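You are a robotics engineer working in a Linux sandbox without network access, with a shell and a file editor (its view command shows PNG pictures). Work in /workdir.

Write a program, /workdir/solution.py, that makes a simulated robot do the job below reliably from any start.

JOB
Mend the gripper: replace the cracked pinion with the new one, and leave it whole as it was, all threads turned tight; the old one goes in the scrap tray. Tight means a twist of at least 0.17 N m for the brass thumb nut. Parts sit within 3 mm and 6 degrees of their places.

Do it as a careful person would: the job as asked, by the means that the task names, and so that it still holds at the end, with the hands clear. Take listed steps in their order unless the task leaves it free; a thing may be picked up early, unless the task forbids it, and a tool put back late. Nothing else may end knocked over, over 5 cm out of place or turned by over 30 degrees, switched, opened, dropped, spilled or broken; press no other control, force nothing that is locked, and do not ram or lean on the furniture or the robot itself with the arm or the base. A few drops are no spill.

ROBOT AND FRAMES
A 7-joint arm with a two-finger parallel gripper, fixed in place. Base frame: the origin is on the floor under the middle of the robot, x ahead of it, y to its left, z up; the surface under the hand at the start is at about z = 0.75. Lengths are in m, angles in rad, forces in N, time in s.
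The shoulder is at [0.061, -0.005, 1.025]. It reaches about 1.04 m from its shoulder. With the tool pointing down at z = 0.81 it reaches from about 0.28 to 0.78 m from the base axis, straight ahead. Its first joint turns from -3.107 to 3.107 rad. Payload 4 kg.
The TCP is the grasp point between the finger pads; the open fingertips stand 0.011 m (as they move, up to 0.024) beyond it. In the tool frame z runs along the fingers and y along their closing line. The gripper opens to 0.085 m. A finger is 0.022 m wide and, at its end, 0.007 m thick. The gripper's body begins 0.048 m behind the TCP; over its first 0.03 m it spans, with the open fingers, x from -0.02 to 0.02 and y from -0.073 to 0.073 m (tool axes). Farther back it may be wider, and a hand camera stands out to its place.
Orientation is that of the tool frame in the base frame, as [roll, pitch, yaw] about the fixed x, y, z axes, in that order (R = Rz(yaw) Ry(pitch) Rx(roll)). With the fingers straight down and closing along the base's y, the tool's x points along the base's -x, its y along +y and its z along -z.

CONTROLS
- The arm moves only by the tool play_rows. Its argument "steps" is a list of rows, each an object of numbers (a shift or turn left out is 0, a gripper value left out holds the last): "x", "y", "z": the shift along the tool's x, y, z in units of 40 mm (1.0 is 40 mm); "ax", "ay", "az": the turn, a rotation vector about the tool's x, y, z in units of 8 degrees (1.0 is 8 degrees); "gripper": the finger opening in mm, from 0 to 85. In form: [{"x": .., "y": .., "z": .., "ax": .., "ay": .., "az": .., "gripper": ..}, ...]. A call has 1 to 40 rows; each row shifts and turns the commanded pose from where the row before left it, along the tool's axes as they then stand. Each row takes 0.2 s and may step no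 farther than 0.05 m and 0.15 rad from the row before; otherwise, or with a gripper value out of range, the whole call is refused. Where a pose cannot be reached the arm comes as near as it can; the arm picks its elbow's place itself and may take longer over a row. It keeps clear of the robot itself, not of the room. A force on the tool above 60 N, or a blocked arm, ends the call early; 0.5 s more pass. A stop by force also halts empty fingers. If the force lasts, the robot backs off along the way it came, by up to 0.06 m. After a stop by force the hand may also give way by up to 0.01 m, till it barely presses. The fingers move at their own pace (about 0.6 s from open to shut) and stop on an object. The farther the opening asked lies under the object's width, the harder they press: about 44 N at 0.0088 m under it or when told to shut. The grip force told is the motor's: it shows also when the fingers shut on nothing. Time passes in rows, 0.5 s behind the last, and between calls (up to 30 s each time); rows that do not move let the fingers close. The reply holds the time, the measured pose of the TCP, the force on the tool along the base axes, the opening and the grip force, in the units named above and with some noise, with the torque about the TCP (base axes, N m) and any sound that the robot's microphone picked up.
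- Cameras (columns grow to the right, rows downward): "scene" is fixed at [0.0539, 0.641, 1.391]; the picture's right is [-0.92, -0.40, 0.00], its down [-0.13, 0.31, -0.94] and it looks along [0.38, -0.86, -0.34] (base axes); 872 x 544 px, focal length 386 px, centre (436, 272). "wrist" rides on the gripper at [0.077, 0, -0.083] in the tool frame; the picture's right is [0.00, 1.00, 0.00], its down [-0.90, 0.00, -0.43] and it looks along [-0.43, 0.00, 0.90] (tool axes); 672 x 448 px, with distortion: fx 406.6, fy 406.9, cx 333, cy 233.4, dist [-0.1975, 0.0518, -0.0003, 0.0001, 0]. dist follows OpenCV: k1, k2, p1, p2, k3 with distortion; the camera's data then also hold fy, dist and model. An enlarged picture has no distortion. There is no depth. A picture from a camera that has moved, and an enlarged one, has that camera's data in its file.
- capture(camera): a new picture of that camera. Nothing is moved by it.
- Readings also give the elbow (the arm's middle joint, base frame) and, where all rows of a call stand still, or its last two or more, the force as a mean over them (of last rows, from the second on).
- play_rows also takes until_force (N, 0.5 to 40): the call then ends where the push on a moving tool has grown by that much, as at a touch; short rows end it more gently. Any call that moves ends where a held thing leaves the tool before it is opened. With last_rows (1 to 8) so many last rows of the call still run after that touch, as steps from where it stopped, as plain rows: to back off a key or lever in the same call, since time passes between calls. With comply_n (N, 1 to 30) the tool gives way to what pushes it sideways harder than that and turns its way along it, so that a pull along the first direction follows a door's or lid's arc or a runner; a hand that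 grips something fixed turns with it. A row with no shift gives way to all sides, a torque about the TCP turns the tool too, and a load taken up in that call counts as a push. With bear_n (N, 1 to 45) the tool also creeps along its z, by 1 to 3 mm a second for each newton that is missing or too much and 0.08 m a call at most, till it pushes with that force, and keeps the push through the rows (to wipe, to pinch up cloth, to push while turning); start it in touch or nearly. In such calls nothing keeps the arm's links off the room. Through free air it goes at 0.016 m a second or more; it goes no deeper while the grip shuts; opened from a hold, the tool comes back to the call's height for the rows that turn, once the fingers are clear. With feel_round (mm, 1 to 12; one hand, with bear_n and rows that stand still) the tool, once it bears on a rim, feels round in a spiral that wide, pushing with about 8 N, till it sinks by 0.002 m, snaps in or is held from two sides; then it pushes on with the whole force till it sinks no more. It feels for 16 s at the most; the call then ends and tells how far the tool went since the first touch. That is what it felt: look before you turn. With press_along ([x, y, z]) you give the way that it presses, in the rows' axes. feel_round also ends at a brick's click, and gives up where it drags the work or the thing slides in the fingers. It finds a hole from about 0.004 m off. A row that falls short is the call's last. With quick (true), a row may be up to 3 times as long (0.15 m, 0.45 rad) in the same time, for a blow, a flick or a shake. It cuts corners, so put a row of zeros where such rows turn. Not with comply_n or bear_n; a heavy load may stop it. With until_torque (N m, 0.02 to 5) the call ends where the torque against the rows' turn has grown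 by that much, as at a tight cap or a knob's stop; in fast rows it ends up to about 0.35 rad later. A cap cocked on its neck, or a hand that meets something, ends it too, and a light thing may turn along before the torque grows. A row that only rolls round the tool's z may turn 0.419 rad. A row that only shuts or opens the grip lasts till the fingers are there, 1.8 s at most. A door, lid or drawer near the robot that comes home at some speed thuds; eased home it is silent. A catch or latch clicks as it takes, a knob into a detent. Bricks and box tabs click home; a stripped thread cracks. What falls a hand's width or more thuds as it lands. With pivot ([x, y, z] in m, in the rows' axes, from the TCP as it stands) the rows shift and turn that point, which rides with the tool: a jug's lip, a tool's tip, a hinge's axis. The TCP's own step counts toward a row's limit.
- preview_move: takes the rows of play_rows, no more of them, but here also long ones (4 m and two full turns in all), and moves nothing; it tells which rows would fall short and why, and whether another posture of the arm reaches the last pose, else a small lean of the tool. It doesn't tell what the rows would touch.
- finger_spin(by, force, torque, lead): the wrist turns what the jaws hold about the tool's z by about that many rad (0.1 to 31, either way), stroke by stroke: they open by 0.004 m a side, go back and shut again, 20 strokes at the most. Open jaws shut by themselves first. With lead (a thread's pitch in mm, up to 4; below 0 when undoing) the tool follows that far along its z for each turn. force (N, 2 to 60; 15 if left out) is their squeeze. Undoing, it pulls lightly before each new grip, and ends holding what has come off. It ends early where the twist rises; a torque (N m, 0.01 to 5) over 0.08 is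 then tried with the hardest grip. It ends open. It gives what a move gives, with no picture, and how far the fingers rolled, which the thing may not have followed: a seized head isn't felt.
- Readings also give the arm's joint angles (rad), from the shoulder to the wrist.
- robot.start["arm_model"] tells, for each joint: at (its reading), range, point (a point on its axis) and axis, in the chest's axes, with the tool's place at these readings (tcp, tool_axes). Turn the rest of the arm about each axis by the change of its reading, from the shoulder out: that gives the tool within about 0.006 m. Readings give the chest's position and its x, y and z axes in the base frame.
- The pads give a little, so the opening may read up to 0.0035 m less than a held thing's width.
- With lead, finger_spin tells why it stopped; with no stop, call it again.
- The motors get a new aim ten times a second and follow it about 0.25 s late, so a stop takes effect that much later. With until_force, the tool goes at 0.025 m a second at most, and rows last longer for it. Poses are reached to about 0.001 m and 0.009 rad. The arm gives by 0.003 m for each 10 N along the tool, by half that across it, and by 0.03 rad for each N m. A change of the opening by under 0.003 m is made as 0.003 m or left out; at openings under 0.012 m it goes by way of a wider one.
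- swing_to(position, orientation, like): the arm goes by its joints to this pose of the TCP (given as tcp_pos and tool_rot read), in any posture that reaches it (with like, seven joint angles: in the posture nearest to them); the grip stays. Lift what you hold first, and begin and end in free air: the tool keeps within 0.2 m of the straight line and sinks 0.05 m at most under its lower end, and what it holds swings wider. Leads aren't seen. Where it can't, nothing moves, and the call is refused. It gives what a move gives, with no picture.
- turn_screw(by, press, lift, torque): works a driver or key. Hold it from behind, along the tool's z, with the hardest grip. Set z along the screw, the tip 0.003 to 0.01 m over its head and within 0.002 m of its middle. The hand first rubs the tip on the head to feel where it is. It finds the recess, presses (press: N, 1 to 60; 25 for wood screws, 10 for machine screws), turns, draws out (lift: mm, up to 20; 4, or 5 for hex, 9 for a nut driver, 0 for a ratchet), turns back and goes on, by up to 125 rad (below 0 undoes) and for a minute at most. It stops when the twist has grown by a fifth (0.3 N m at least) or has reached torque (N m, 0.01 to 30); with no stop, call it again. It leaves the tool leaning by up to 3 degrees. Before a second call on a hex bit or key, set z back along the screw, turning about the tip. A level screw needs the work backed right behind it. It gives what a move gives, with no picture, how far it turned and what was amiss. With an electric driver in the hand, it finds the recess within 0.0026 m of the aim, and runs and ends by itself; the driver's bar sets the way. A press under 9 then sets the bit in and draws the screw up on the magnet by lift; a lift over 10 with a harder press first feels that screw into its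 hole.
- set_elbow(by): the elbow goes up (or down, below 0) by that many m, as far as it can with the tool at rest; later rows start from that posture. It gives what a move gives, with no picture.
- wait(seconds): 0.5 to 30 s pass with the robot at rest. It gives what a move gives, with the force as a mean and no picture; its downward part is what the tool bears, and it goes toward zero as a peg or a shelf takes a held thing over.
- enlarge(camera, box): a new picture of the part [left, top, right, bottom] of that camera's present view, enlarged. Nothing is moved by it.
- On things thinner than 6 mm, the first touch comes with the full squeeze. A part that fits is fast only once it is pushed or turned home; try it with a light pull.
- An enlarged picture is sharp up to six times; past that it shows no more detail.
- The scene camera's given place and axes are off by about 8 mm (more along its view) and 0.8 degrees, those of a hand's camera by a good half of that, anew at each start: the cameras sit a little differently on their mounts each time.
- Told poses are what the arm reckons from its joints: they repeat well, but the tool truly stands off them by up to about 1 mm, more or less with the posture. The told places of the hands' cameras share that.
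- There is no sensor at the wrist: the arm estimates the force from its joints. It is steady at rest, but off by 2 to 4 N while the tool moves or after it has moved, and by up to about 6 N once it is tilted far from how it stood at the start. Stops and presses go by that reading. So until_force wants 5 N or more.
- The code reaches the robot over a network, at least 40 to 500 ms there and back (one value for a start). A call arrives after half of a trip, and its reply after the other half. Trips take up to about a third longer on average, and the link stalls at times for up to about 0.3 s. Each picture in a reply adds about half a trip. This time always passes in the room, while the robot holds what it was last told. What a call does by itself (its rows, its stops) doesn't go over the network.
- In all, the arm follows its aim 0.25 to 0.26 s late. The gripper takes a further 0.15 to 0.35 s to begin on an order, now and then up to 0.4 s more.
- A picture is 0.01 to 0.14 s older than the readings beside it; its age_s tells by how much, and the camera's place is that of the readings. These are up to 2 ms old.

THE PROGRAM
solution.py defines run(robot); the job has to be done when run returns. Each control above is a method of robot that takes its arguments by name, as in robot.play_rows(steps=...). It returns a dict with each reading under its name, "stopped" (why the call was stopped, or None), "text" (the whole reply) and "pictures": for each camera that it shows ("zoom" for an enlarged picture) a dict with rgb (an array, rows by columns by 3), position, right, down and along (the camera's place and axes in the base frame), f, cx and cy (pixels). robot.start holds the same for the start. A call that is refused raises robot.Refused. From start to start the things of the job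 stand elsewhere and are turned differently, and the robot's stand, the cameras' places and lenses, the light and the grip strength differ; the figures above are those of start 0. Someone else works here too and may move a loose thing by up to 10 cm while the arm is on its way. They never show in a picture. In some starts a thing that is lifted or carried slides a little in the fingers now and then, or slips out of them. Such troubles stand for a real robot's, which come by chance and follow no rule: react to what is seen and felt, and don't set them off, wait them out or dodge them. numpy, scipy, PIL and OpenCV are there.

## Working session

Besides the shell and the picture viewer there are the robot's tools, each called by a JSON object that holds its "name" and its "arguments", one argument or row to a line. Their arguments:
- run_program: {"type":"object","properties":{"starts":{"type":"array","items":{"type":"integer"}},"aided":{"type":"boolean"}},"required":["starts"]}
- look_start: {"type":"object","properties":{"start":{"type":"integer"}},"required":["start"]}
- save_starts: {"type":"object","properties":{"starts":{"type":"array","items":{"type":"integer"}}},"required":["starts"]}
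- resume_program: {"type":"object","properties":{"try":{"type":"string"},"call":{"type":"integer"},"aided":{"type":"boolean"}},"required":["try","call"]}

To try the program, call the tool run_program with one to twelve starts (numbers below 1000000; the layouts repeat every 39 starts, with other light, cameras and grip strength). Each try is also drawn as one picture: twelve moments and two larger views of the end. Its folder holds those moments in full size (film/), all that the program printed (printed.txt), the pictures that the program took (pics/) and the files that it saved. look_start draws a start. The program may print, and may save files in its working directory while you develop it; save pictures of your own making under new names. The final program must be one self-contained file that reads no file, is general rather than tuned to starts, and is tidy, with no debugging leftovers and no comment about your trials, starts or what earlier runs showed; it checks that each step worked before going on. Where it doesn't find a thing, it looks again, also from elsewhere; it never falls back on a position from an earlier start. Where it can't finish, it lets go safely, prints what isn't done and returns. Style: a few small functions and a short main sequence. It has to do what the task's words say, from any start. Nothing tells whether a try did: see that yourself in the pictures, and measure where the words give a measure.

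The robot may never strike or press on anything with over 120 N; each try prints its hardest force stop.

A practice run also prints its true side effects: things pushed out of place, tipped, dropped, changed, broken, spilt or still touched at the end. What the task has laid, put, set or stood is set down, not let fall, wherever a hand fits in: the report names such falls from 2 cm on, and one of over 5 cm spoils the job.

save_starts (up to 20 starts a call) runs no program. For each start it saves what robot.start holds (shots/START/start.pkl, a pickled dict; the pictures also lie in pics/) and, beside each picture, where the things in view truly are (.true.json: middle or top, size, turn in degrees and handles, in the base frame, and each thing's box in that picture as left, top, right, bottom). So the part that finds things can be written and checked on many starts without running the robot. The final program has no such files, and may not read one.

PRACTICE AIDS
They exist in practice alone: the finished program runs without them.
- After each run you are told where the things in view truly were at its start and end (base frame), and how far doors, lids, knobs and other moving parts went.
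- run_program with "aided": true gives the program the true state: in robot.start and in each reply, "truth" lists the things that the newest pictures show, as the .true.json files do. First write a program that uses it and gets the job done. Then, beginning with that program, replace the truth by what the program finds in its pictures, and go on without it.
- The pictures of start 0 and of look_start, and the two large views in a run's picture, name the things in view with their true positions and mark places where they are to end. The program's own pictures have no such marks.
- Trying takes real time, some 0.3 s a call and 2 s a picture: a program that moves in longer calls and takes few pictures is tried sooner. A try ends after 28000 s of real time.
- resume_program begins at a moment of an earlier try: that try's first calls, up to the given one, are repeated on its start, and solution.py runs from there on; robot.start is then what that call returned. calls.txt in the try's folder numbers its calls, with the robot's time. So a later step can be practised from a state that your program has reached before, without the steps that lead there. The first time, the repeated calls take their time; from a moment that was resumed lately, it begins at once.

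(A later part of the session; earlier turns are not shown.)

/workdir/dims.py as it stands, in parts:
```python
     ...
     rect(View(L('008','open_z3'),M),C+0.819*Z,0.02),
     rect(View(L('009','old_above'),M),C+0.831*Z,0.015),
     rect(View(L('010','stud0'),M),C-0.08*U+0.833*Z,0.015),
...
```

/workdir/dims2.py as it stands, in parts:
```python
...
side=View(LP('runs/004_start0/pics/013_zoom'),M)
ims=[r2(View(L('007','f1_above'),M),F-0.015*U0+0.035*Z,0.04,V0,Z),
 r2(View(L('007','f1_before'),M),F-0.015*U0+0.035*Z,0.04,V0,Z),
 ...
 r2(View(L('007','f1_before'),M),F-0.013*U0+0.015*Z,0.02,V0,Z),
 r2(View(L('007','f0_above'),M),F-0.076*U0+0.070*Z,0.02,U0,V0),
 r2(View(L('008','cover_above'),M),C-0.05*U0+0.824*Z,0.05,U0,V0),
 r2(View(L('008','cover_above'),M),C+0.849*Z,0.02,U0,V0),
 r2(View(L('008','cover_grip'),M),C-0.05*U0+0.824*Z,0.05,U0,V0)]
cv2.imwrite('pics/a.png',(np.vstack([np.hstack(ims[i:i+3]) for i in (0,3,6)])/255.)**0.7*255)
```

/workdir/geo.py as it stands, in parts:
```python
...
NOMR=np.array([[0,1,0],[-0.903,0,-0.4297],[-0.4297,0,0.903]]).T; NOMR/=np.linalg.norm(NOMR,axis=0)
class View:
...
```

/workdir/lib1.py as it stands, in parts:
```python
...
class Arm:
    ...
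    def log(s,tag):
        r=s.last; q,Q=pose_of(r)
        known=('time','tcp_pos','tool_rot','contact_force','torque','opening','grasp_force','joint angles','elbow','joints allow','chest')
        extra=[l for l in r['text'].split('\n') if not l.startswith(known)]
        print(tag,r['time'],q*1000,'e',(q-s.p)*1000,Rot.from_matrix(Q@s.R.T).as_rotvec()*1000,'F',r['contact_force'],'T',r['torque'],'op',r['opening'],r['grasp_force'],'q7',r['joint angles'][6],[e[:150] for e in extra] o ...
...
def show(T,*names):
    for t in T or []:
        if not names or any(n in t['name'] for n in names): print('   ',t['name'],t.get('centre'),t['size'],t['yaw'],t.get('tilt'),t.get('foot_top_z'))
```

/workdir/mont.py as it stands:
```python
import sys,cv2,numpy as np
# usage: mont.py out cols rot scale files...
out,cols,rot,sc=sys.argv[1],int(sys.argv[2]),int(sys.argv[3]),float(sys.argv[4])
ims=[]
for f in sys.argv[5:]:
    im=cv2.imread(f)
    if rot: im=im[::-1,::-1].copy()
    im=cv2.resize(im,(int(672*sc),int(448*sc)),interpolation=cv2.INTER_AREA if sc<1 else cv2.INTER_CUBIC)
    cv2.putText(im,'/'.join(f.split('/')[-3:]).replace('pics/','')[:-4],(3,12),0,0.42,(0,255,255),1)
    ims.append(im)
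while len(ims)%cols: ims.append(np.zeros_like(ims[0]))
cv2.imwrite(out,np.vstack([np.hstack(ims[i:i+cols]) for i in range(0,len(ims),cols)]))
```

{"name": "run_program", "arguments": {
  "starts": [0],
  "aided": true
}}

```text
start 0: the program ran to its end; ended at 203 s after 43 calls; force stops 0; side effects: none; picture: runs/012_start0/film.png
truly, at the start (base frame, m): new pinion middle [0.466, -0.409, 0.761], turned 53.0 degrees; gripper cover middle [0.541, -0.315, 0.834], turned -135.0 degrees; gripper finger middle [0.515, -0.341, 0.861], turned -135.0 degrees; brass thumb nut middle [0.598, -0.258, 0.832], turned -135.0 degrees; gripper finger middle [0.567, -0.289, 0.861], turned 45.0 degrees; brass thumb nut middle [0.484, -0.371, 0.832], turned -135.0 degrees; scrap tray top [0.312, -0.483, 0.754], turned -141.0 degrees
truly, at the end (base frame, m): jaw rack middle [0.528, -0.314, 0.823], turned -135.0 degrees; new pinion middle [0.466, -0.409, 0.761], turned 53.0 degrees; gripper cover middle [0.541, -0.315, 0.834], turned -135.0 degrees; gripper finger middle [0.45, -0.222, 0.785], turned -135.0 degrees; brass thumb nut middle [0.598, -0.258, 0.832], turned -135.0 degrees; gripper finger middle [0.567, -0.289, 0.861], turned 45.0 degrees; brass thumb nut middle [0.484, -0.371, 0.832], turned -170.0 degrees; scrap tray top [0.312, -0.483, 0.754], turned -141.0 degrees; scrap tray middle [0.312, -0.483, 0.763], turned -141.0 degrees; leaflet middle [0.76, -0.434, 0.883], turned -156.0 degrees
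[(-135.0, [0.824, 0.839])]
-1.5 0.6 27.6 [(-49.0, [0.825, 0.84])] [-0.1, 0.18, 0.0] ['fingers rolled: -1.501', 'strokes: 2']
4 0.05 42.9 [(-126.0, [0.824, 0.839])] [-0.05, -0.26, -0.06] ['fingers rolled: 1.257', 'strokes: 3', 'stopped: the twist at the wrist rose to the torque asked for']
3 0.12 56.0 [(-139.0, [0.824, 0.839])] [0.2, -0.03, -0.03] ['fingers rolled: 0.017', 'strokes: 2', 'stopped: the twist at the wrist rose to the torque asked for']
3 0.18 68.8 [(-152.0, [0.824, 0.839])] [0.23, -0.07, 0.02] ['fingers rolled: 0.035', 'strokes: 2', 'stopped: the twist at the wrist rose to the torque asked for']
3 0.25 82.0 [(-163.0, [0.824, 0.839])] [0.18, -0.02, -0.1] ['fingers rolled: 0.017', 'strokes: 2', 'stopped: the twist at the wrist rose to the torque asked for']
3 0.35 94.4 [(-164.0, [0.824, 0.839])] [0.36, 0.42, 0.11] ['fingers rolled: 0.017', 'strokes: 2', 'stopped: the twist at the wrist rose to the torque asked for']
3 0.45 115.1 [(-166.0, [0.824, 0.839])] [0.17, 0.11, 0.08] ['fingers rolled: 3.002', 'strokes: 2']
3 0.6 149.9 [(-168.0, [0.824, 0.839])] [0.22, 0.16, 0.01] ['fingers rolled: 3.002', 'strokes: 4']
3 0.9 177.3 [(-169.0, [0.824, 0.839])] [0.15, 0.36, -0.14] ['fingers rolled: 3.002', 'strokes: 3']
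3 1.5 202.4 [(-170.0, [0.824, 0.839])] [0.41, 0.05, -0.09] ['fingers rolled: 3.002', 'strokes: 3']
```

```bash
cd /workdir && python3 mont.py /tmp/a.png 4 0 0.7 runs/011_start*/sur2.png && python3 mont.py /tmp/b.png 4 0 0.7 runs/011_start*/sur3.png && python3 - <<'E'
from geo import *
import glob
for d in sorted(glob.glob('runs/011_start*')):
    w=pickle.load(open(d+'/sur2.pkl','rb')); v=View(w)
    im=cv2.GaussianBlur(w['rgb'],(0,0),1).astype(float)
    m=im[...,2]>1.25*im[...,0]+10
    c=np.median(im[m],0); l=np.log(im[m]+1); a=l[:,2]-l[:,0]; b=l[:,1]-(l[:,0]+l[:,2])/2
    print(d,c,np.percentile(a,[2,50,98]),np.percentile(b,[2,50,98]),np.percentile(im[m][:,1],[2,98]))
E
```

```text
runs/011_start0 [ 88. 114. 145.] [0.42 0.49 0.57] [-0.01  0.01  0.03] [ 80. 123.]
runs/011_start13 [ 82. 108. 130.] [0.36 0.46 0.53] [0.03 0.05 0.07] [ 70. 136.]
runs/011_start15 [ 94. 121. 147.] [0.39 0.44 0.52] [0.02 0.03 0.05] [ 87. 132.]
runs/011_start16 [ 81. 106. 128.] [0.38 0.45 0.52] [0.02 0.04 0.06] [ 78. 115.]
runs/011_start20 [ 90. 114. 142.] [0.39 0.45 0.52] [-0.    0.01  0.02] [ 83. 125.]
runs/011_start3 [ 97. 128. 152.] [0.38 0.44 0.51] [0.03 0.05 0.06] [ 95. 137.]
runs/011_start30 [ 89. 121. 148.] [0.43 0.5  0.57] [0.03 0.04 0.06] [ 81. 129.]
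runs/011_start32 [ 83. 103. 123.] [0.34 0.39 0.44] [0.01 0.02 0.03] [ 80. 111.]
runs/011_start38 [ 90. 112. 135.] [0.35 0.42 0.48] [0.   0.01 0.03] [ 83. 123.]
runs/011_start5 [103. 125. 148.] [0.31 0.37 0.45] [-0.    0.02  0.03] [ 93. 137.]
runs/011_start6 [ 83. 108. 141.] [0.45 0.52 0.58] [-0.02 -0.    0.01] [ 72. 119.]
runs/011_start9 [ 75. 101. 124.] [0.42 0.49 0.56] [0.03 0.04 0.06] [ 74. 113.]
```

View /tmp/a.png

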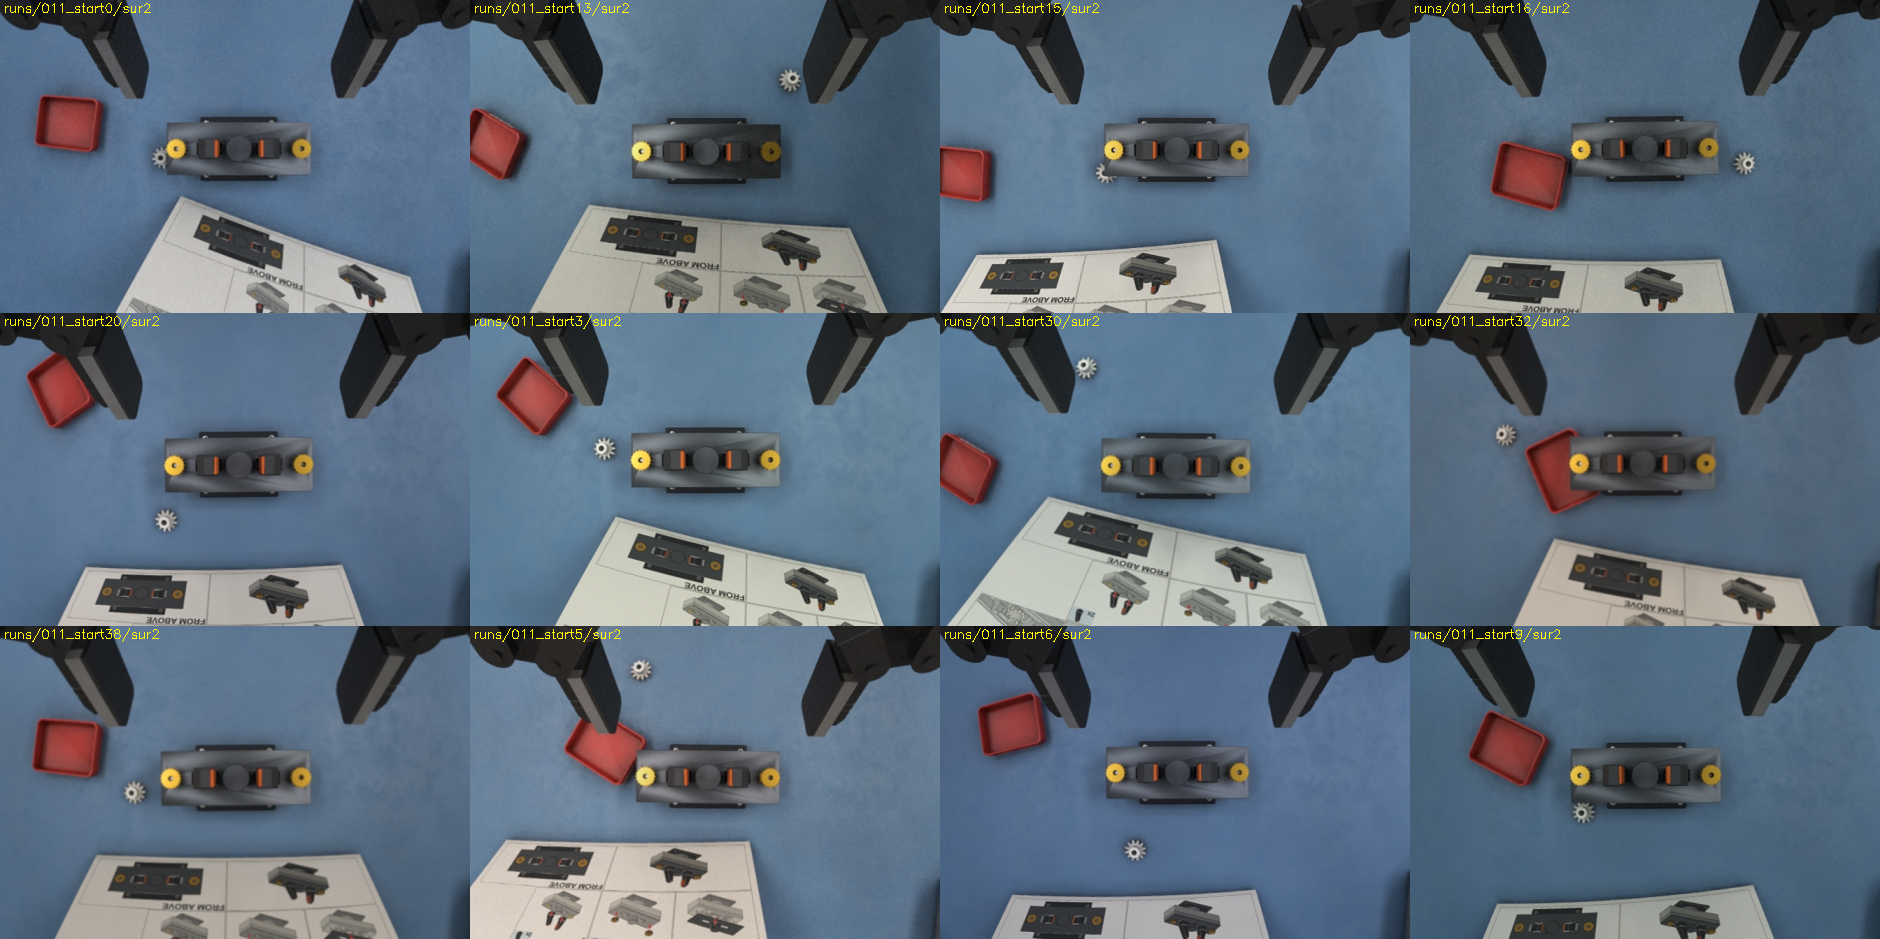

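View /tmp/b.png

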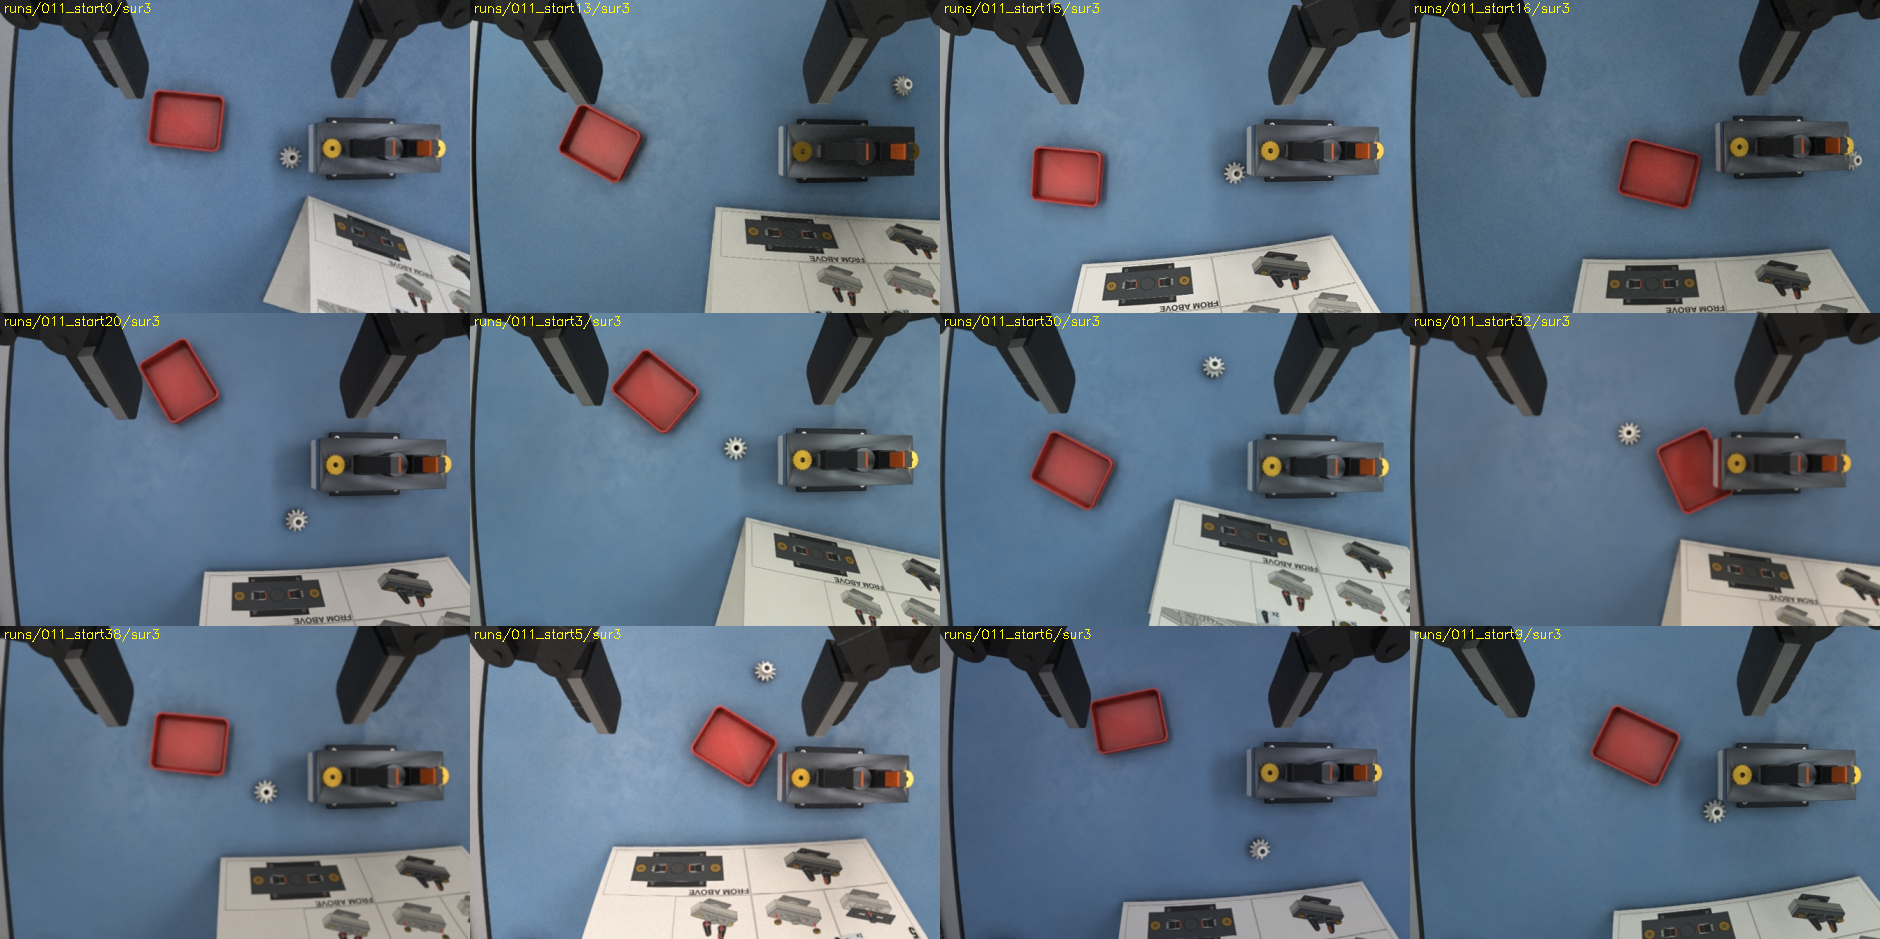

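```bash
cd /workdir && python3 - <<'E'
from geo import *
import glob
for d in sorted(glob.glob('runs/011_start*')):
    W=[pickle.load(open(f'{d}/cal{i}.pkl','rb')) for i in range(7)]
    A=np.vstack([np.c_[w['R'],np.eye(3)] for w in W]); b=np.concatenate([np.array(w['position'])-w['tcp'] for w in W])
    A=np.vstack([A,[[0,0,1,0,0,0]]]); b=np.r_[b,-0.083]
    x=np.linalg.lstsq(A,b,rcond=None)[0]
    rv=[Rot.from_matrix(NOMR.T@w['R'].T@np.column_stack([w['right'],w['down'],w['along']])).as_rotvec()*1000 for w in W]
    print(d[9:],x*1000,'res',(A@x-b).std()*1000,'rot',np.mean(rv,0),np.std(rv,0))
print({k:v for k,v in W[0].items() if k not in('rgb','truth')})
for s in range(39):
    d=pickle.load(open(f'shots/{s}/start.pkl','rb')); print(s,np.array(d['pictures']['scene']['position']),end=' ')
E
```

```text
start0 [ 76.88  -0.09 -83.     0.78   0.21   0.03] res 0.16414397208155876 rot [-0.74  0.81 -0.52] [0.6  1.42 0.88]
start13 [ 76.92  -0.11 -83.    -0.74  -0.04  -0.15] res 0.12406019982149749 rot [-0.76  0.56  0.6 ] [1.13 1.1  0.66]
start15 [ 76.81   0.04 -83.     0.86   0.38  -0.  ] res 0.1539052006628853 rot [-0.84  0.24 -0.31] [0.92 0.76 0.71]
start16 [ 76.89   0.01 -83.    -0.86  -0.16   0.02] res 0.10846910486564441 rot [-1.02  0.02  0.38] [0.41 0.45 0.55]
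start20 [ 76.85   0.02 -83.     0.14  -0.87  -0.1 ] res 0.12996807598220392 rot [-0.79  1.04 -0.51] [1.85 0.9  0.69]
start3 [ 76.86   0.02 -83.    -0.08  -0.6    0.04] res 0.15647634933573173 rot [-0.26 -0.54  0.54] [0.88 0.82 0.49]
start30 [ 76.99  -0.02 -83.    -0.58   0.55  -0.  ] res 0.1428925238864558 rot [-0.57 -0.68  1.38] [0.76 0.64 0.17]
start32 [ 76.86  -0.11 -83.     0.53  -0.81   0.01] res 0.14977774158665094 rot [-0.21  0.65 -0.27] [1.22 1.43 0.43]
start38 [ 76.96   0.03 -83.     0.42   0.69   0.02] res 0.17457322004744633 rot [-0.49 -0.06  1.21] [1.23 1.5  0.64]
start5 [ 76.93   0.11 -83.    -0.72   0.29  -0.11] res 0.17294613474312154 rot [-1.23  0.27 -0.54] [0.77 1.54 1.06]
start6 [ 76.84  -0.11 -83.     0.82   0.26  -0.31] res 0.13987783808499374 rot [-0.62  0.   -0.17] [0.62 0.39 0.41]
start9 [ 77.01   0.01 -83.    -0.43   0.62  -0.06] res 0.14269721738938523 rot [-0.47 -0.39  0.31] [1.23 1.15 0.58]
{'position': array([ 0.54, -0.46,  1.01]), 'right': array([-0.71,  0.7 ,  0.  ]), 'down': array([0.64, 0.64, 0.43]), 'along': array([ 0.3 ,  0.31, -0.9 ]), 'f': 1927.0, 'cx': 340.2, 'cy': 276.7, 'age_s': 0.086, 'tcp': array([ 0.59, -0.41,  0.93]), 'R': array([[-0.7 , -0.71, -0.  ],
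       [-0.71,  0.7 ,  0.  ],
       [ 0.  ,  0.  , -1.  ]]), 'opening': 0.0852}
0 [0.05 0.64 1.39] 1 [0.05 0.49 1.39] 2 [0.05 0.49 1.55] 3 [0.05 0.49 1.39] 4 [0.06 0.49 1.39] 5 [0.05 0.49 1.39] 6 [0.4  0.64 1.55] 7 [0.23 0.49 1.39] 8 [0.21 0.49 1.55] 9 [ 0.23 -0.5   1.55] 10 [ 0.4  -0.5   1.54] 11 [0.06 0.64 1.39] 12 [0.22 0.64 1.39] 13 [0.05 0.49 1.39] 14 [0.06 0.49 1.39] 15 [ 0.22 -0.49  1.39] 16 [0.23 0.64 1.39] 17 [0.23 0.5  1.39] 18 [0.06 0.49 1.55] 19 [0.22 0.64 1.55] 20 [ 0.4  -0.65  1.55] 21 [0.06 0.64 1.55] 22 [0.05 0.49 1.39] 23 [0.4  0.64 1.55] 24 [0.23 0.49 1.39] 25 [0.4  0.49 1.55] 26 [0.05 0.49 1.39] 27 [0.06 0.49 1.39] 28 [0.06 0.49 1.39] 29 [0.22 0.64 1.55] 30 [0.4  0.49 1.55] 31 [ 0.05 -0.5   1.39] 32 [ 0.23 -0.49  1.39] 33 [0.4  0.64 1.55] 34 [0.05 0.64 1.39] 35 [ 0.22 -0.5   1.54] 36 [0.21 0.64 1.55] 37 [0.06 0.64 1.39] 38 [0.4  0.49 1.39] 
```

```bash
mkdir -p /workdir/dev && cd /workdir && cat > dev/vis.py <<'E'
import cv2
import numpy as np
from scipy.optimize import least_squares
from scipy.spatial.transform import Rotation

MM = 0.001
TABLE = 0.75


def way(angle):
    return np.stack([np.cos(angle), np.sin(angle), np.zeros_like(angle)], -1)


def about_z(angle):
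    return Rotation.from_euler('z', angle).as_matrix()


def ring(radius, z, x=0):
    return (radius * way(np.linspace(0, 2 * np.pi, 61)) + (x, 0, z)) * MM


def oblong(x0, x1, half, z):
    return np.array([(x0, half, z), (x1, half, z), (x1, -half, z), (x0, -half, z), (x0, half, z)]) * MM


def teeth(z):
    tooth = np.array([(11.2, -1.55, z), (14.2, -1.55, z), (17, -0.6, z), (17, 0.6, z), (14.2, 1.55, z), (11.2, 1.55, z)]) * MM
    return np.vstack([tooth @ about_z(k * np.pi / 6).T for k in range(12)])


def trace(outline, count=600):
    """Evenly spaced points of an outline and its direction at each."""
    edges = np.diff(outline, axis=0)
    run = np.r_[0, np.cumsum(np.linalg.norm(edges, axis=1))]
    at = (np.arange(count) + 0.5) * run[-1] / count
    points = np.column_stack([np.interp(at, run, column) for column in outline.T])
    return points, np.arctan2(edges[:, 1], edges[:, 0])[np.searchsorted(run, at) - 1]


class Shape:
    def __init__(self, outlines, faces=(), period=0):
        self.outlines = [trace(o) for o in outlines]
        self.faces = [(colour, trace(o, 40)[0]) for colour, o in faces]
        self.period = period
        self.radius = max(np.hypot(*o.T[:2]).max() for o in outlines)
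        self.height = max(o[0, 2] for o in outlines)


NUT = Shape([ring(11.7, 15.2), ring(3.3, 15.2)], [('brass', ring(7.5, 15.2))])
BUSH = Shape([ring(8.55, 12), ring(5.1, 12)], [('brass', ring(6.8, 12))])
NEW = Shape([ring(8, 22), ring(4.3, 22), teeth(10)], [('grey', ring(6.2, 22))], np.pi / 6)
OLD = Shape([ring(8, 22), ring(4.3, 22), teeth(10)], [('brown', ring(6.2, 22))], np.pi / 6)
COVER = Shape([oblong(-96, 96, 35, 5), ring(15.3, 30), ring(4, 5, 80), ring(4, 5, -80)], [], np.pi)
FINGER = Shape([oblong(2, 12, 9.5, 70), oblong(12, 14.8, 8.9, 44)[:4], oblong(-13, 13, 13, 19)[:4], oblong(-13, 13, 13, 0)[1:3]], [('orange', oblong(13, 14.5, 7, 69))], 2 * np.pi)
POST = Shape([oblong(-4.35, 4.35, 4.35, 13)], [], np.pi / 2)
TRAY = Shape([oblong(-55, 55, 42.5, 26)], [('red', oblong(-45, 45, 33, 20))], np.pi)


class View:
    def __init__(self, picture, mount):
        told = np.column_stack([picture[key] for key in ('right', 'down', 'along')])
        self.eye = picture['position'] + told @ mount[:3]
        self.axes = told @ Rotation.from_rotvec(mount[3:]).as_matrix()
        self.focal = np.array([picture['f'], picture.get('fy', picture['f'])])
        self.middle = np.array([picture['cx'], picture['cy']])
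        self.bend = picture.get('dist', (0, 0))
        self.rgb = picture['rgb'].astype(np.float32)

    def project(self, points):
        seen = (points - self.eye) @ self.axes
        flat = seen[..., :2] / np.maximum(seen[..., 2:], 1e-3)
        square = (flat ** 2).sum(-1, keepdims=True)
        return flat * (1 + self.bend[0] * square + self.bend[1] * square ** 2) * self.focal + self.middle

    def grain(self, point):
        return np.linalg.norm(point - self.eye) / self.focal[0]

    def sample(self, points, blur=0.8):
        return cv2.remap(cv2.GaussianBlur(self.rgb, (0, 0), blur), self.project(points).astype(np.float32), None, cv2.INTER_LINEAR)

    def edges(self, centre, cells, step):
        ticks = np.arange(-cells, cells + 1) * step
        grid = centre + np.stack(np.meshgrid(ticks, ticks, 0), -1)[:, :, 0]
        plan = np.sqrt(self.sample(grid, max(0.7, 0.5 * step / self.grain(centre))) + 10)
        dx, dy = cv2.Scharr(plan, -1, 1, 0) / 32, cv2.Scharr(plan, -1, 0, 1) / 32
        xx, yy, xy = (dx * dx).mean(2), (dy * dy).mean(2), (dx * dy).mean(2)
        power = xx + yy + 1e-9
        field = np.dstack([yy - xx, 2 * xy]) / (power + G0 * np.sqrt(power))[..., None]
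        return cv2.GaussianBlur(field, (0, 0), 1)

    def votes(self, shape, centre, yaws, cells, step):
        votes = np.zeros((len(yaws), 2 * cells + 1, 2 * cells + 1), np.float32)
        reach = int(shape.radius / step) + 4
        for height in {points[0, 2] for points, _ in shape.outlines}:
            field = self.edges(centre + (0, 0, height), cells + reach, step)
            for vote, yaw in zip(votes, yaws):
                stencil = np.zeros((2 * reach + 1, 2 * reach + 1, 2), np.float32)
                for points, slope in shape.outlines:
                    if points[0, 2] == height:
                        x, y, _ = np.rint(points @ about_z(yaw).T / step).astype(int).T + reach
                        np.add.at(stencil, (y, x), way(2 * (slope + yaw))[:, :2] / len(slope))
                vote += cv2.matchTemplate(field, stencil, cv2.TM_CCORR)
        return votes / len(shape.outlines)

    def match(self, shape, centre, yaw=0., span=4 * MM, swing=0.):
        finest = max(self.grain(centre), shape.radius / 300)
        step = max(finest, min(shape.radius / 16, span / 4))
        while True:
            cells, turns = int(np.ceil(span / step)), int(np.ceil(min(swing, shape.period / 2) * shape.radius / step / 2))
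            yaws = yaw + np.arange(-turns, turns + 1) * 2 * step / shape.radius
            votes = self.votes(shape, centre, yaws, cells, step)
            k, row, column = np.unravel_index(votes.argmax(), votes.shape)
            if step == finest:
                peak = np.maximum(votes[k] - 0.85 * votes.max(), 0)
                ii, jj = np.indices(peak.shape)
                peak *= np.hypot(ii - row, jj - column) < 5
                row, column = (peak * ii).sum() / peak.sum(), (peak * jj).sum() / peak.sum()
            centre, yaw = centre + np.array([column - cells, row - cells, 0]) * step, yaws[k]
            if step == finest:
                return centre, yaw, votes.max()
            span, swing, step = 3 * step, min(swing, 3 * step / shape.radius), max(finest, step / 3)
G0 = 0.08
E
cat > dev/t1.py <<'E'
import sys,glob,pickle,time; sys.path.insert(0,'dev')
from vis import *
np.set_printoptions(precision=2,suppress=True,linewidth=200)
OBS={}
for d in sorted(glob.glob('runs/011_start*')):
    W=[pickle.load(open(f'{d}/cal{i}.pkl','rb')) for i in range(8)]
    T={t['name']:t for t in pickle.load(open(f'{d}/sur2.pkl','rb'))['truth']}
    C=np.r_[T['gripper cover']['centre'][:2],0.824]; H=np.radians(T['gripper cover']['yaw'])+np.pi
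    obs=[];sc=[];t=time.time()
    for i,w in enumerate(W):
        s=-1 if i<4 else 1
        v=View(w,np.zeros(6)); p,_,q=v.match(NUT,C+s*0.08*way(H),span=0.012)
        sc.append(q)
        if q>0.35: obs.append((w,s,v.project(p+(0,0,0.0152)),i))
    def res(x):
        return np.concatenate([View(w,x[:6]).project(np.r_[x[6:8],0.8392+x[9]]+s*0.08*way(x[8]))-c for w,s,c,i in obs])
    s=least_squares(res,np.r_[np.zeros(6),C[:2],H,0],x_scale=1e-3)
    print(d[9:],np.array(sc),s.x[:8]*1000,np.degrees(s.x[8]).round(2),(s.x[9]*1000).round(2),'rms',np.sqrt((s.fun**2).mean()).round(2),round(time.time()-t,1))
    x=s.x; obs2=[];sc=[]
    for w,s,c,i in obs:
        v=View(w,x[:6]); p,_,q=v.match(NUT,np.r_[x[6:8],0.824+x[9]]+s*0.08*way(x[8]),span=0.002); sc.append(q)
        obs2.append((w,s,v.project(p+(0,0,0.0152)),i))
    obs=obs2; s=least_squares(res,x,x_scale=1e-3)
    print(d[9:],np.array(sc),s.x[:8]*1000,np.degrees(s.x[8]).round(2),(s.x[9]*1000).round(2),'rms',np.sqrt((s.fun**2).mean()).round(2))
    OBS[d]=s.x
pickle.dump(OBS,open('dev/cal011.pkl','wb'))
E
python3 dev/t1.py
```

```text
Traceback (most recent call last):
  File "/workdir/dev/t1.py", line 17, in <module>
    s=least_squares(res,np.r_[np.zeros(6),C[:2],H,0],x_scale=1e-3)
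  File "/workdir/dev/t1.py", line 16, in res
    return np.concatenate([View(w,x[:6]).project(np.r_[x[6:8],0.8392+x[9]]+s*0.08*way(x[8]))-c for w,s,c,i in obs])
           ~~~~~~~~~~~~~~^^^^^^^^^^^^^^^^^^^^^^^^^^^^^^^^^^^^^^^^^^^^^^^^^^^^^^^^^^^^^^^^^^^^^^^^^^^^^^^^^^^^^^^^^^
ValueError: need at least one array to concatenate
```

```bash
cd /workdir && sed -i 's/\[yy - xx, 2 \* xy\]/[yy - xx, -2 * xy]/' dev/vis.py && python3 dev/t1.py
```

```text
start0 [0.75 0.74 0.73 0.71 0.74 0.7  0.71 0.75] [  23.1    -8.03   24.16   45.37 -105.65  -43.22  541.71 -314.75] 45.0 -34.96 rms 0.71 0.3
start0 [0.74 0.57 0.66 0.57 0.73 0.55 0.63 0.58] [  18.91   -2.57   22.15   68.73  -84.26  -32.44  541.7  -314.75] 45.01 -33.53 rms 0.73
start13 [0.48 0.56 0.63 0.56 0.65 0.58 0.55 0.52] [ -92.52   36.45   12.78  189.6   493.41  175.54  575.4  -279.98] 45.02 20.49 rms 0.76 0.5
start13 [0.34 0.35 0.39 0.33 0.42 0.35 0.34 0.35] [  86.17   26.42  257.35  777.28 -730.86  -29.31  575.26 -280.14] 44.67 -148.47 rms 1.63
start15 [0.75 0.75 0.76 0.74 0.74 0.73 0.74 0.75] [  36.72   21.05  -17.88   73.18 -186.96  -80.64  705.38  210.88] 90.1 16.37 rms 0.45 0.3
start15 [0.61 0.5  0.58 0.5  0.62 0.47 0.55 0.55] [  42.45   21.92  -34.94   36.71 -218.11 -103.53  705.36  210.86] 90.14 37.04 rms 0.33
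start16 [0.88 0.78 0.8  0.72 0.87 0.68 0.74 0.74] [  23.8    -3.26   -9.21  -40.04 -135.74  -56.58  645.92 -277.48] 45.14 12.51 rms 0.8 0.3
start16 [0.67 0.77 0.58 0.69 0.64 0.67 0.55 0.74] [  25.11   -6.49   -7.91  -55.54 -143.52  -60.83  645.92 -277.5 ] 45.14 11.92 rms 0.81
start20 [0.85 0.78 0.77 0.68 0.79 0.66 0.74 0.74] [  31.67   -7.01   -4.83  -79.47 -159.64  -82.9   646.76 -352.03] 44.9 13.84 rms 0.33 0.4
start20 [0.59 0.77 0.54 0.72 0.56 0.71 0.54 0.53] [  54.16    2.01  -14.12  -51.83 -281.55 -138.88  646.75 -352.  ] 44.95 28.52 rms 0.35
start3 [0.54 0.59 0.52 0.53 0.56 0.55 0.51 0.55] [   1.06   25.98   -6.57  124.26   -4.81    6.5   505.35 -350.55] 44.99 10.91 rms 0.6 0.3
start3 [0.81 0.47 0.76 0.46 0.79 0.46 0.72 0.46] [ -47.66   50.7    18.08  300.58  249.47   80.3   505.33 -350.55] 44.97 -0.41 rms 0.84
start30 [0.68 0.55 0.62 0.56 0.68 0.55 0.58 0.56] [  -9.6   -20.47   -4.87 -169.08   48.77   23.01  469.09 -385.6 ] 44.89 19.27 rms 0.72 0.3
start30 [0.63 0.58 0.58 0.57 0.58 0.57 0.54 0.59] [  -3.31   -3.79   -6.43  -62.86   12.01    0.44  469.09 -385.63] 44.88 14.0 rms 0.77
start32 [0.77 0.73 0.75 0.74 0.81 0.75 0.71 0.75] [ -56.19  -86.84   93.05 -290.39  343.35  240.23  706.34  108.68] 90.0 -69.43 rms 0.51 0.6
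start32 [0.31 0.42 0.31 0.39 0.33 0.41 0.3  0.39] [ -46.63 -102.96  108.33 -448.17  353.74  308.64  706.39  108.68] 90.1 -59.82 rms 1.37
start38 [0.58 0.55 0.5  0.5  0.54 0.52 0.47 0.54] [  50.79  -11.55  -16.06 -147.11 -297.48 -164.73  260.44 -554.56] -0.04 40.38 rms 0.8 0.6
start38 [0.46 0.65 0.43 0.61 0.45 0.61 0.4  0.65] [  29.18  -51.67   15.83 -426.75 -223.51 -165.78  260.3  -554.51] -0.07 36.16 rms 1.24
start5 [0.65 0.66 0.66 0.64 0.64 0.62 0.66 0.66] [ -38.11   19.71   28.25  167.7   192.43   62.74  610.25 -243.75] 45.01 -35.5 rms 0.65 0.3
start5 [0.65 0.42 0.64 0.42 0.68 0.45 0.62 0.44] [ -38.36    8.36   46.29  156.79  191.88   70.7   610.23 -243.75] 45.07 -56.86 rms 0.8
start6 [0.63 0.62 0.64 0.62 0.65 0.59 0.63 0.62] [  22.35    6.95  -22.02   13.75 -103.36  -42.88  506.11 -348.79] 45.0 13.05 rms 0.4 0.3
start6 [0.79 0.77 0.7  0.71 0.75 0.7  0.67 0.74] [  22.71    7.4   -22.58   14.54 -105.05  -43.11  506.1  -348.78] 45.0 13.78 rms 0.41
start9 [0.37 0.41 0.36 0.39 0.41 0.39 0.33 0.34] [  96.97   22.82  -45.05    2.33 -585.9  -285.42  647.03 -349.58] 45.21 89.81 rms 0.85 0.3
start9 [0.31 0.45 0.27 0.42 0.31 0.4 ] [ 135.    -16.11   44.66   21.04 -869.73 -406.94  647.33 -349.67] 45.11 26.68 rms 0.52
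```

```bash
cd /workdir && cat > dev/t2.py <<'E'
import sys,glob,pickle,time; sys.path.insert(0,'dev')
from vis import *
np.set_printoptions(precision=2,suppress=True,linewidth=200)
M=np.array([1.28,-1.38,-6.76,-0.08,3.36,5.57])*MM
def overlay(v,shape,p,yaw,txt,size=420):
    P=np.vstack([o for o,_ in shape.outlines])[::6]@about_z(yaw).T+p
    px=v.project(P); c=(px.min(0)+px.max(0))/2; h=(px.max(0)-px.min(0)).max()*0.65; k=size/2/h
    im=cv2.warpAffine((255*(v.rgb[...,::-1]/255)**0.7).astype(np.uint8),np.array([[k,0,size/2-k*c[0]],[0,k,size/2-k*c[1]]]),(size,size),flags=cv2.INTER_CUBIC)
    for q in (px-c)*k+size/2: cv2.circle(im,(int(q[0]*16),int(q[1]*16)),8,(0,255,0),-1,cv2.LINE_8,4)
    cv2.putText(im,txt,(3,14),0,0.45,(0,255,255),1); return im
cases=[('007','f0_above','finger',FINGER),('007','f0_parked','finger',FINGER),('007','f1_above','finger',FINGER),('007','f1_grip','finger',FINGER),('007','f1_held','finger',FINGER),('007','f1_parked','finger',FINGER),
('008','cover_above','cover',COVER),('008','cover_grip','cover',COVER),('008','cover_held','cover',COVER),('008','cover_parked','cover',COVER),('008','n0_held','nut',NUT),('008','n0_parked','nut',NUT),
('009','bush_held','bush',BUSH),('009','bush_parked','bush',BUSH),('009','new_above','new',NEW),('009','new_held','new',NEW),('009','new_over','new',NEW),('009','old_above','cracked',OLD),('009','old_held','cracked',OLD),('009','tray','tray',TRAY)]
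ims=[]
for r,n,name,shape in cases:
    w=pickle.load(open(f'runs/{r}_start0/{n}.pkl','rb')); v=View(w,M)
    T=[t for t in w['truth'] if name in t['name']]
    if not T: print(n,[t['name'] for t in w['truth']]); continue
    t=min(T,key=lambda t:np.linalg.norm(np.array(t.get('centre',t.get('top'))[:2])-w['tcp'][:2]))
    p0=np.r_[t.get('centre',t.get('top'))[:2],t.get('foot_top_z',[0.75])[0]]
    t0=time.time(); p,y,q=v.match(shape,p0,0,0.012,np.pi)
    print(n,(p-p0)*1000,np.degrees(y).round(1),t['yaw'],round(q,2),round(time.time()-t0,2))
    ims.append(overlay(v,shape,p,y,f'{n} {q:.2f}',380))
while len(ims)%5: ims.append(ims[0]*0)
cv2.imwrite('/tmp/a.png',np.vstack([np.hstack(ims[i:i+5]) for i in range(0,len(ims),5)]))
E
python3 dev/t2.py
```

```text
f0_above [0.61 0.1  0.  ] 133.7 -135.0 0.38 0.3
f0_parked [ 0.71 -0.07  0.  ] -133.7 -135.0 0.37 0.3
f1_above [1.55 1.34 0.  ] -136.1 45.0 0.61 0.3
f1_grip [ 0.7  -0.04  0.  ] -133.8 45.0 0.42 0.27
f1_held [2.12 0.56 0.  ] -136.1 45.0 0.58 0.27
f1_parked [1.17 0.44 0.  ] -134.4 45.0 0.68 0.3
cover_above [0.74 0.3  0.  ] 45.4 -135.0 0.52 0.36
cover_grip [ 0.48 -0.02  0.  ] 44.9 -135.0 0.46 0.59
cover_held [ 0.37 -0.27  0.  ] 44.9 -135.0 0.44 0.58
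cover_parked [ 0.2  -0.74  0.  ] 44.9 -135.0 0.72 0.33
n0_held [0.85 0.07 0.  ] 0.0 -138.0 0.88 0.02
n0_parked [ 1.17 -0.14  0.  ] 0.0 -138.0 0.9 0.02
bush_held [0.52 0.13 0.  ] 0.0 -135.0 0.9 0.02
bush_parked [1.16 0.01 0.  ] 0.0 -135.0 0.92 0.01
new_above [0.72 0.37 0.  ] -8.9 53.0 0.54 0.17
new_held [0.48 0.43 0.  ] 20.7 53.0 0.53 0.27
new_over [0.34 0.07 0.  ] 16.1 45.0 0.48 0.15
old_above [4.64 4.35 0.  ] 4.8 -135.0 0.24 0.18
old_held [0.59 0.56 0.  ] 31.0 -135.0 0.46 0.27
tray [ 0.22 -0.27  0.  ] 38.4 -141.0 0.62 0.16
```

View /tmp/a.png

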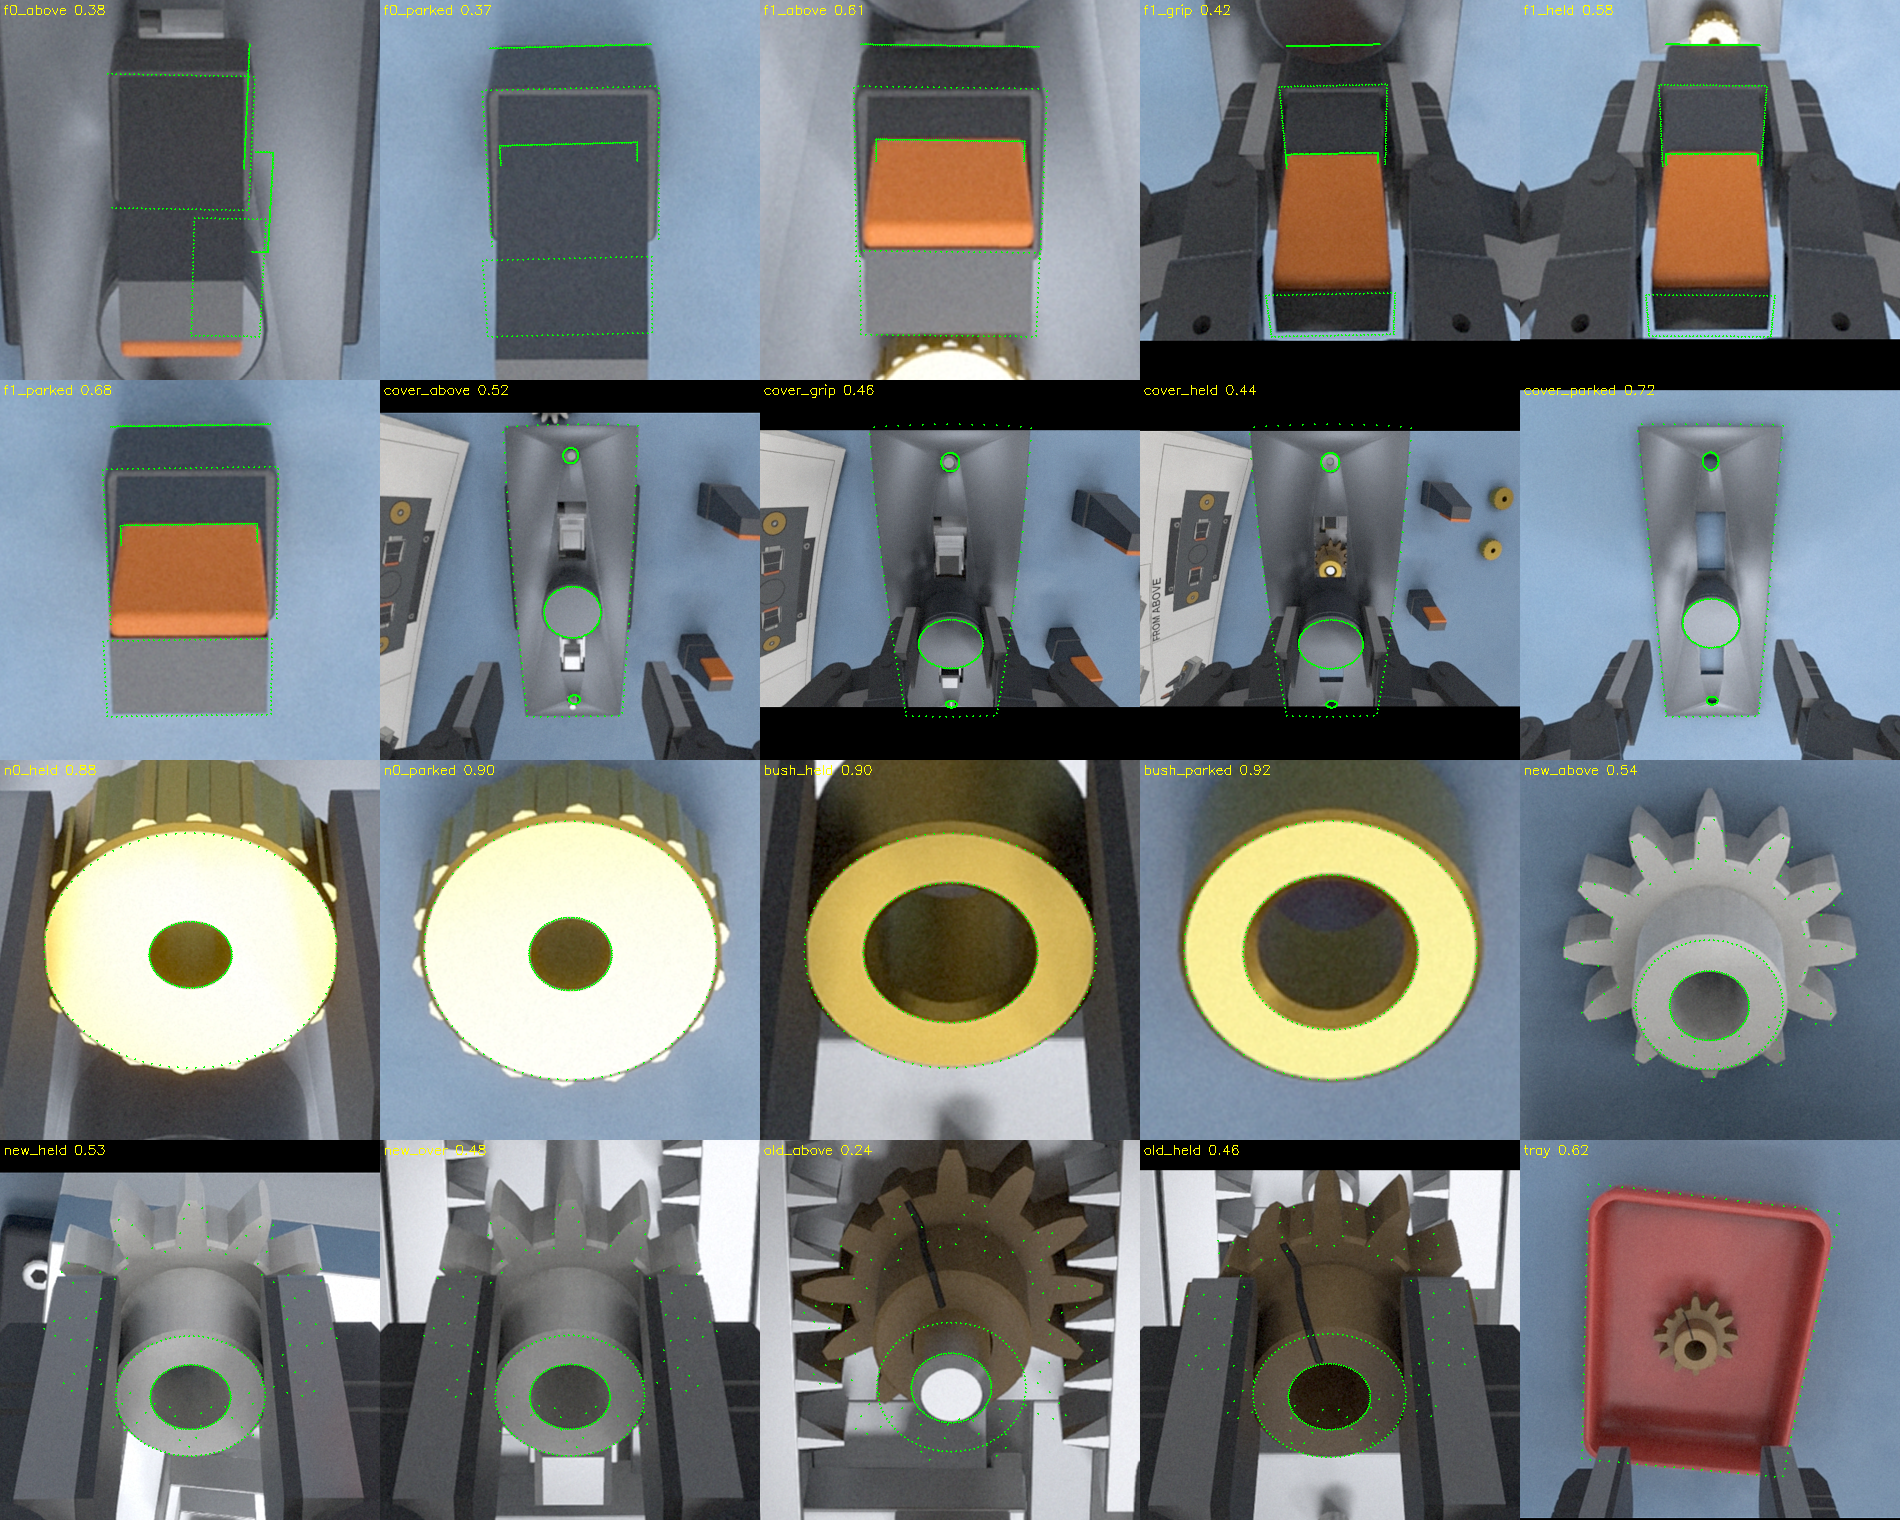

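```bash
cd /workdir && cat > dev/t3.py <<'E'
import sys,glob,pickle,time; sys.path.insert(0,'dev')
from vis import *
M=np.array([1.28,-1.38,-6.76,-0.08,3.36,5.57])*MM
C=np.array([0.5417,-0.3147,0]); U=way(np.pi/4); V=way(3*np.pi/4); Z=np.array([0,0,1.])
ims=[]
for f,o,ax in (('runs/008_start0/open_z5.pkl',-0.035*V,U),('runs/010_start0/end.pkl',-0.035*V,U),('runs/011_start0/sur0.pkl',0.035*V,U),('runs/011_start0/sur3.pkl',-0.096*U,V),('scene',0.035*V,U)):
    if f=='scene': v=View(pickle.load(open('shots/0/start.pkl','rb'))['pictures']['scene'],np.zeros(6))
    else: v=View(pickle.load(open(f,'rb')),M)
    a=np.arange(-120,120,0.2)*MM; z=np.arange(835,735,-0.4)*MM
    im=v.sample(C+o+a[None,:,None]*ax+z[:,None,None]*Z).astype(np.uint8)[...,::-1].copy()
    for h in range(740,835,10): cv2.line(im,(0,int((835-h)/0.4)),(90,int((835-h)/0.4)),(0,255,0)); cv2.putText(im,str(h),(0,int((835-h)/0.4)),0,0.4,(0,255,255))
    for h in range(-100,101,20): cv2.putText(im,'|%d'%h,(int((h+120)/0.2),245),0,0.4,(0,255,255))
    ims.append(im)
cv2.imwrite('/tmp/a.png',np.vstack(ims))
E
python3 dev/t3.py
```

```text
(no output)
```

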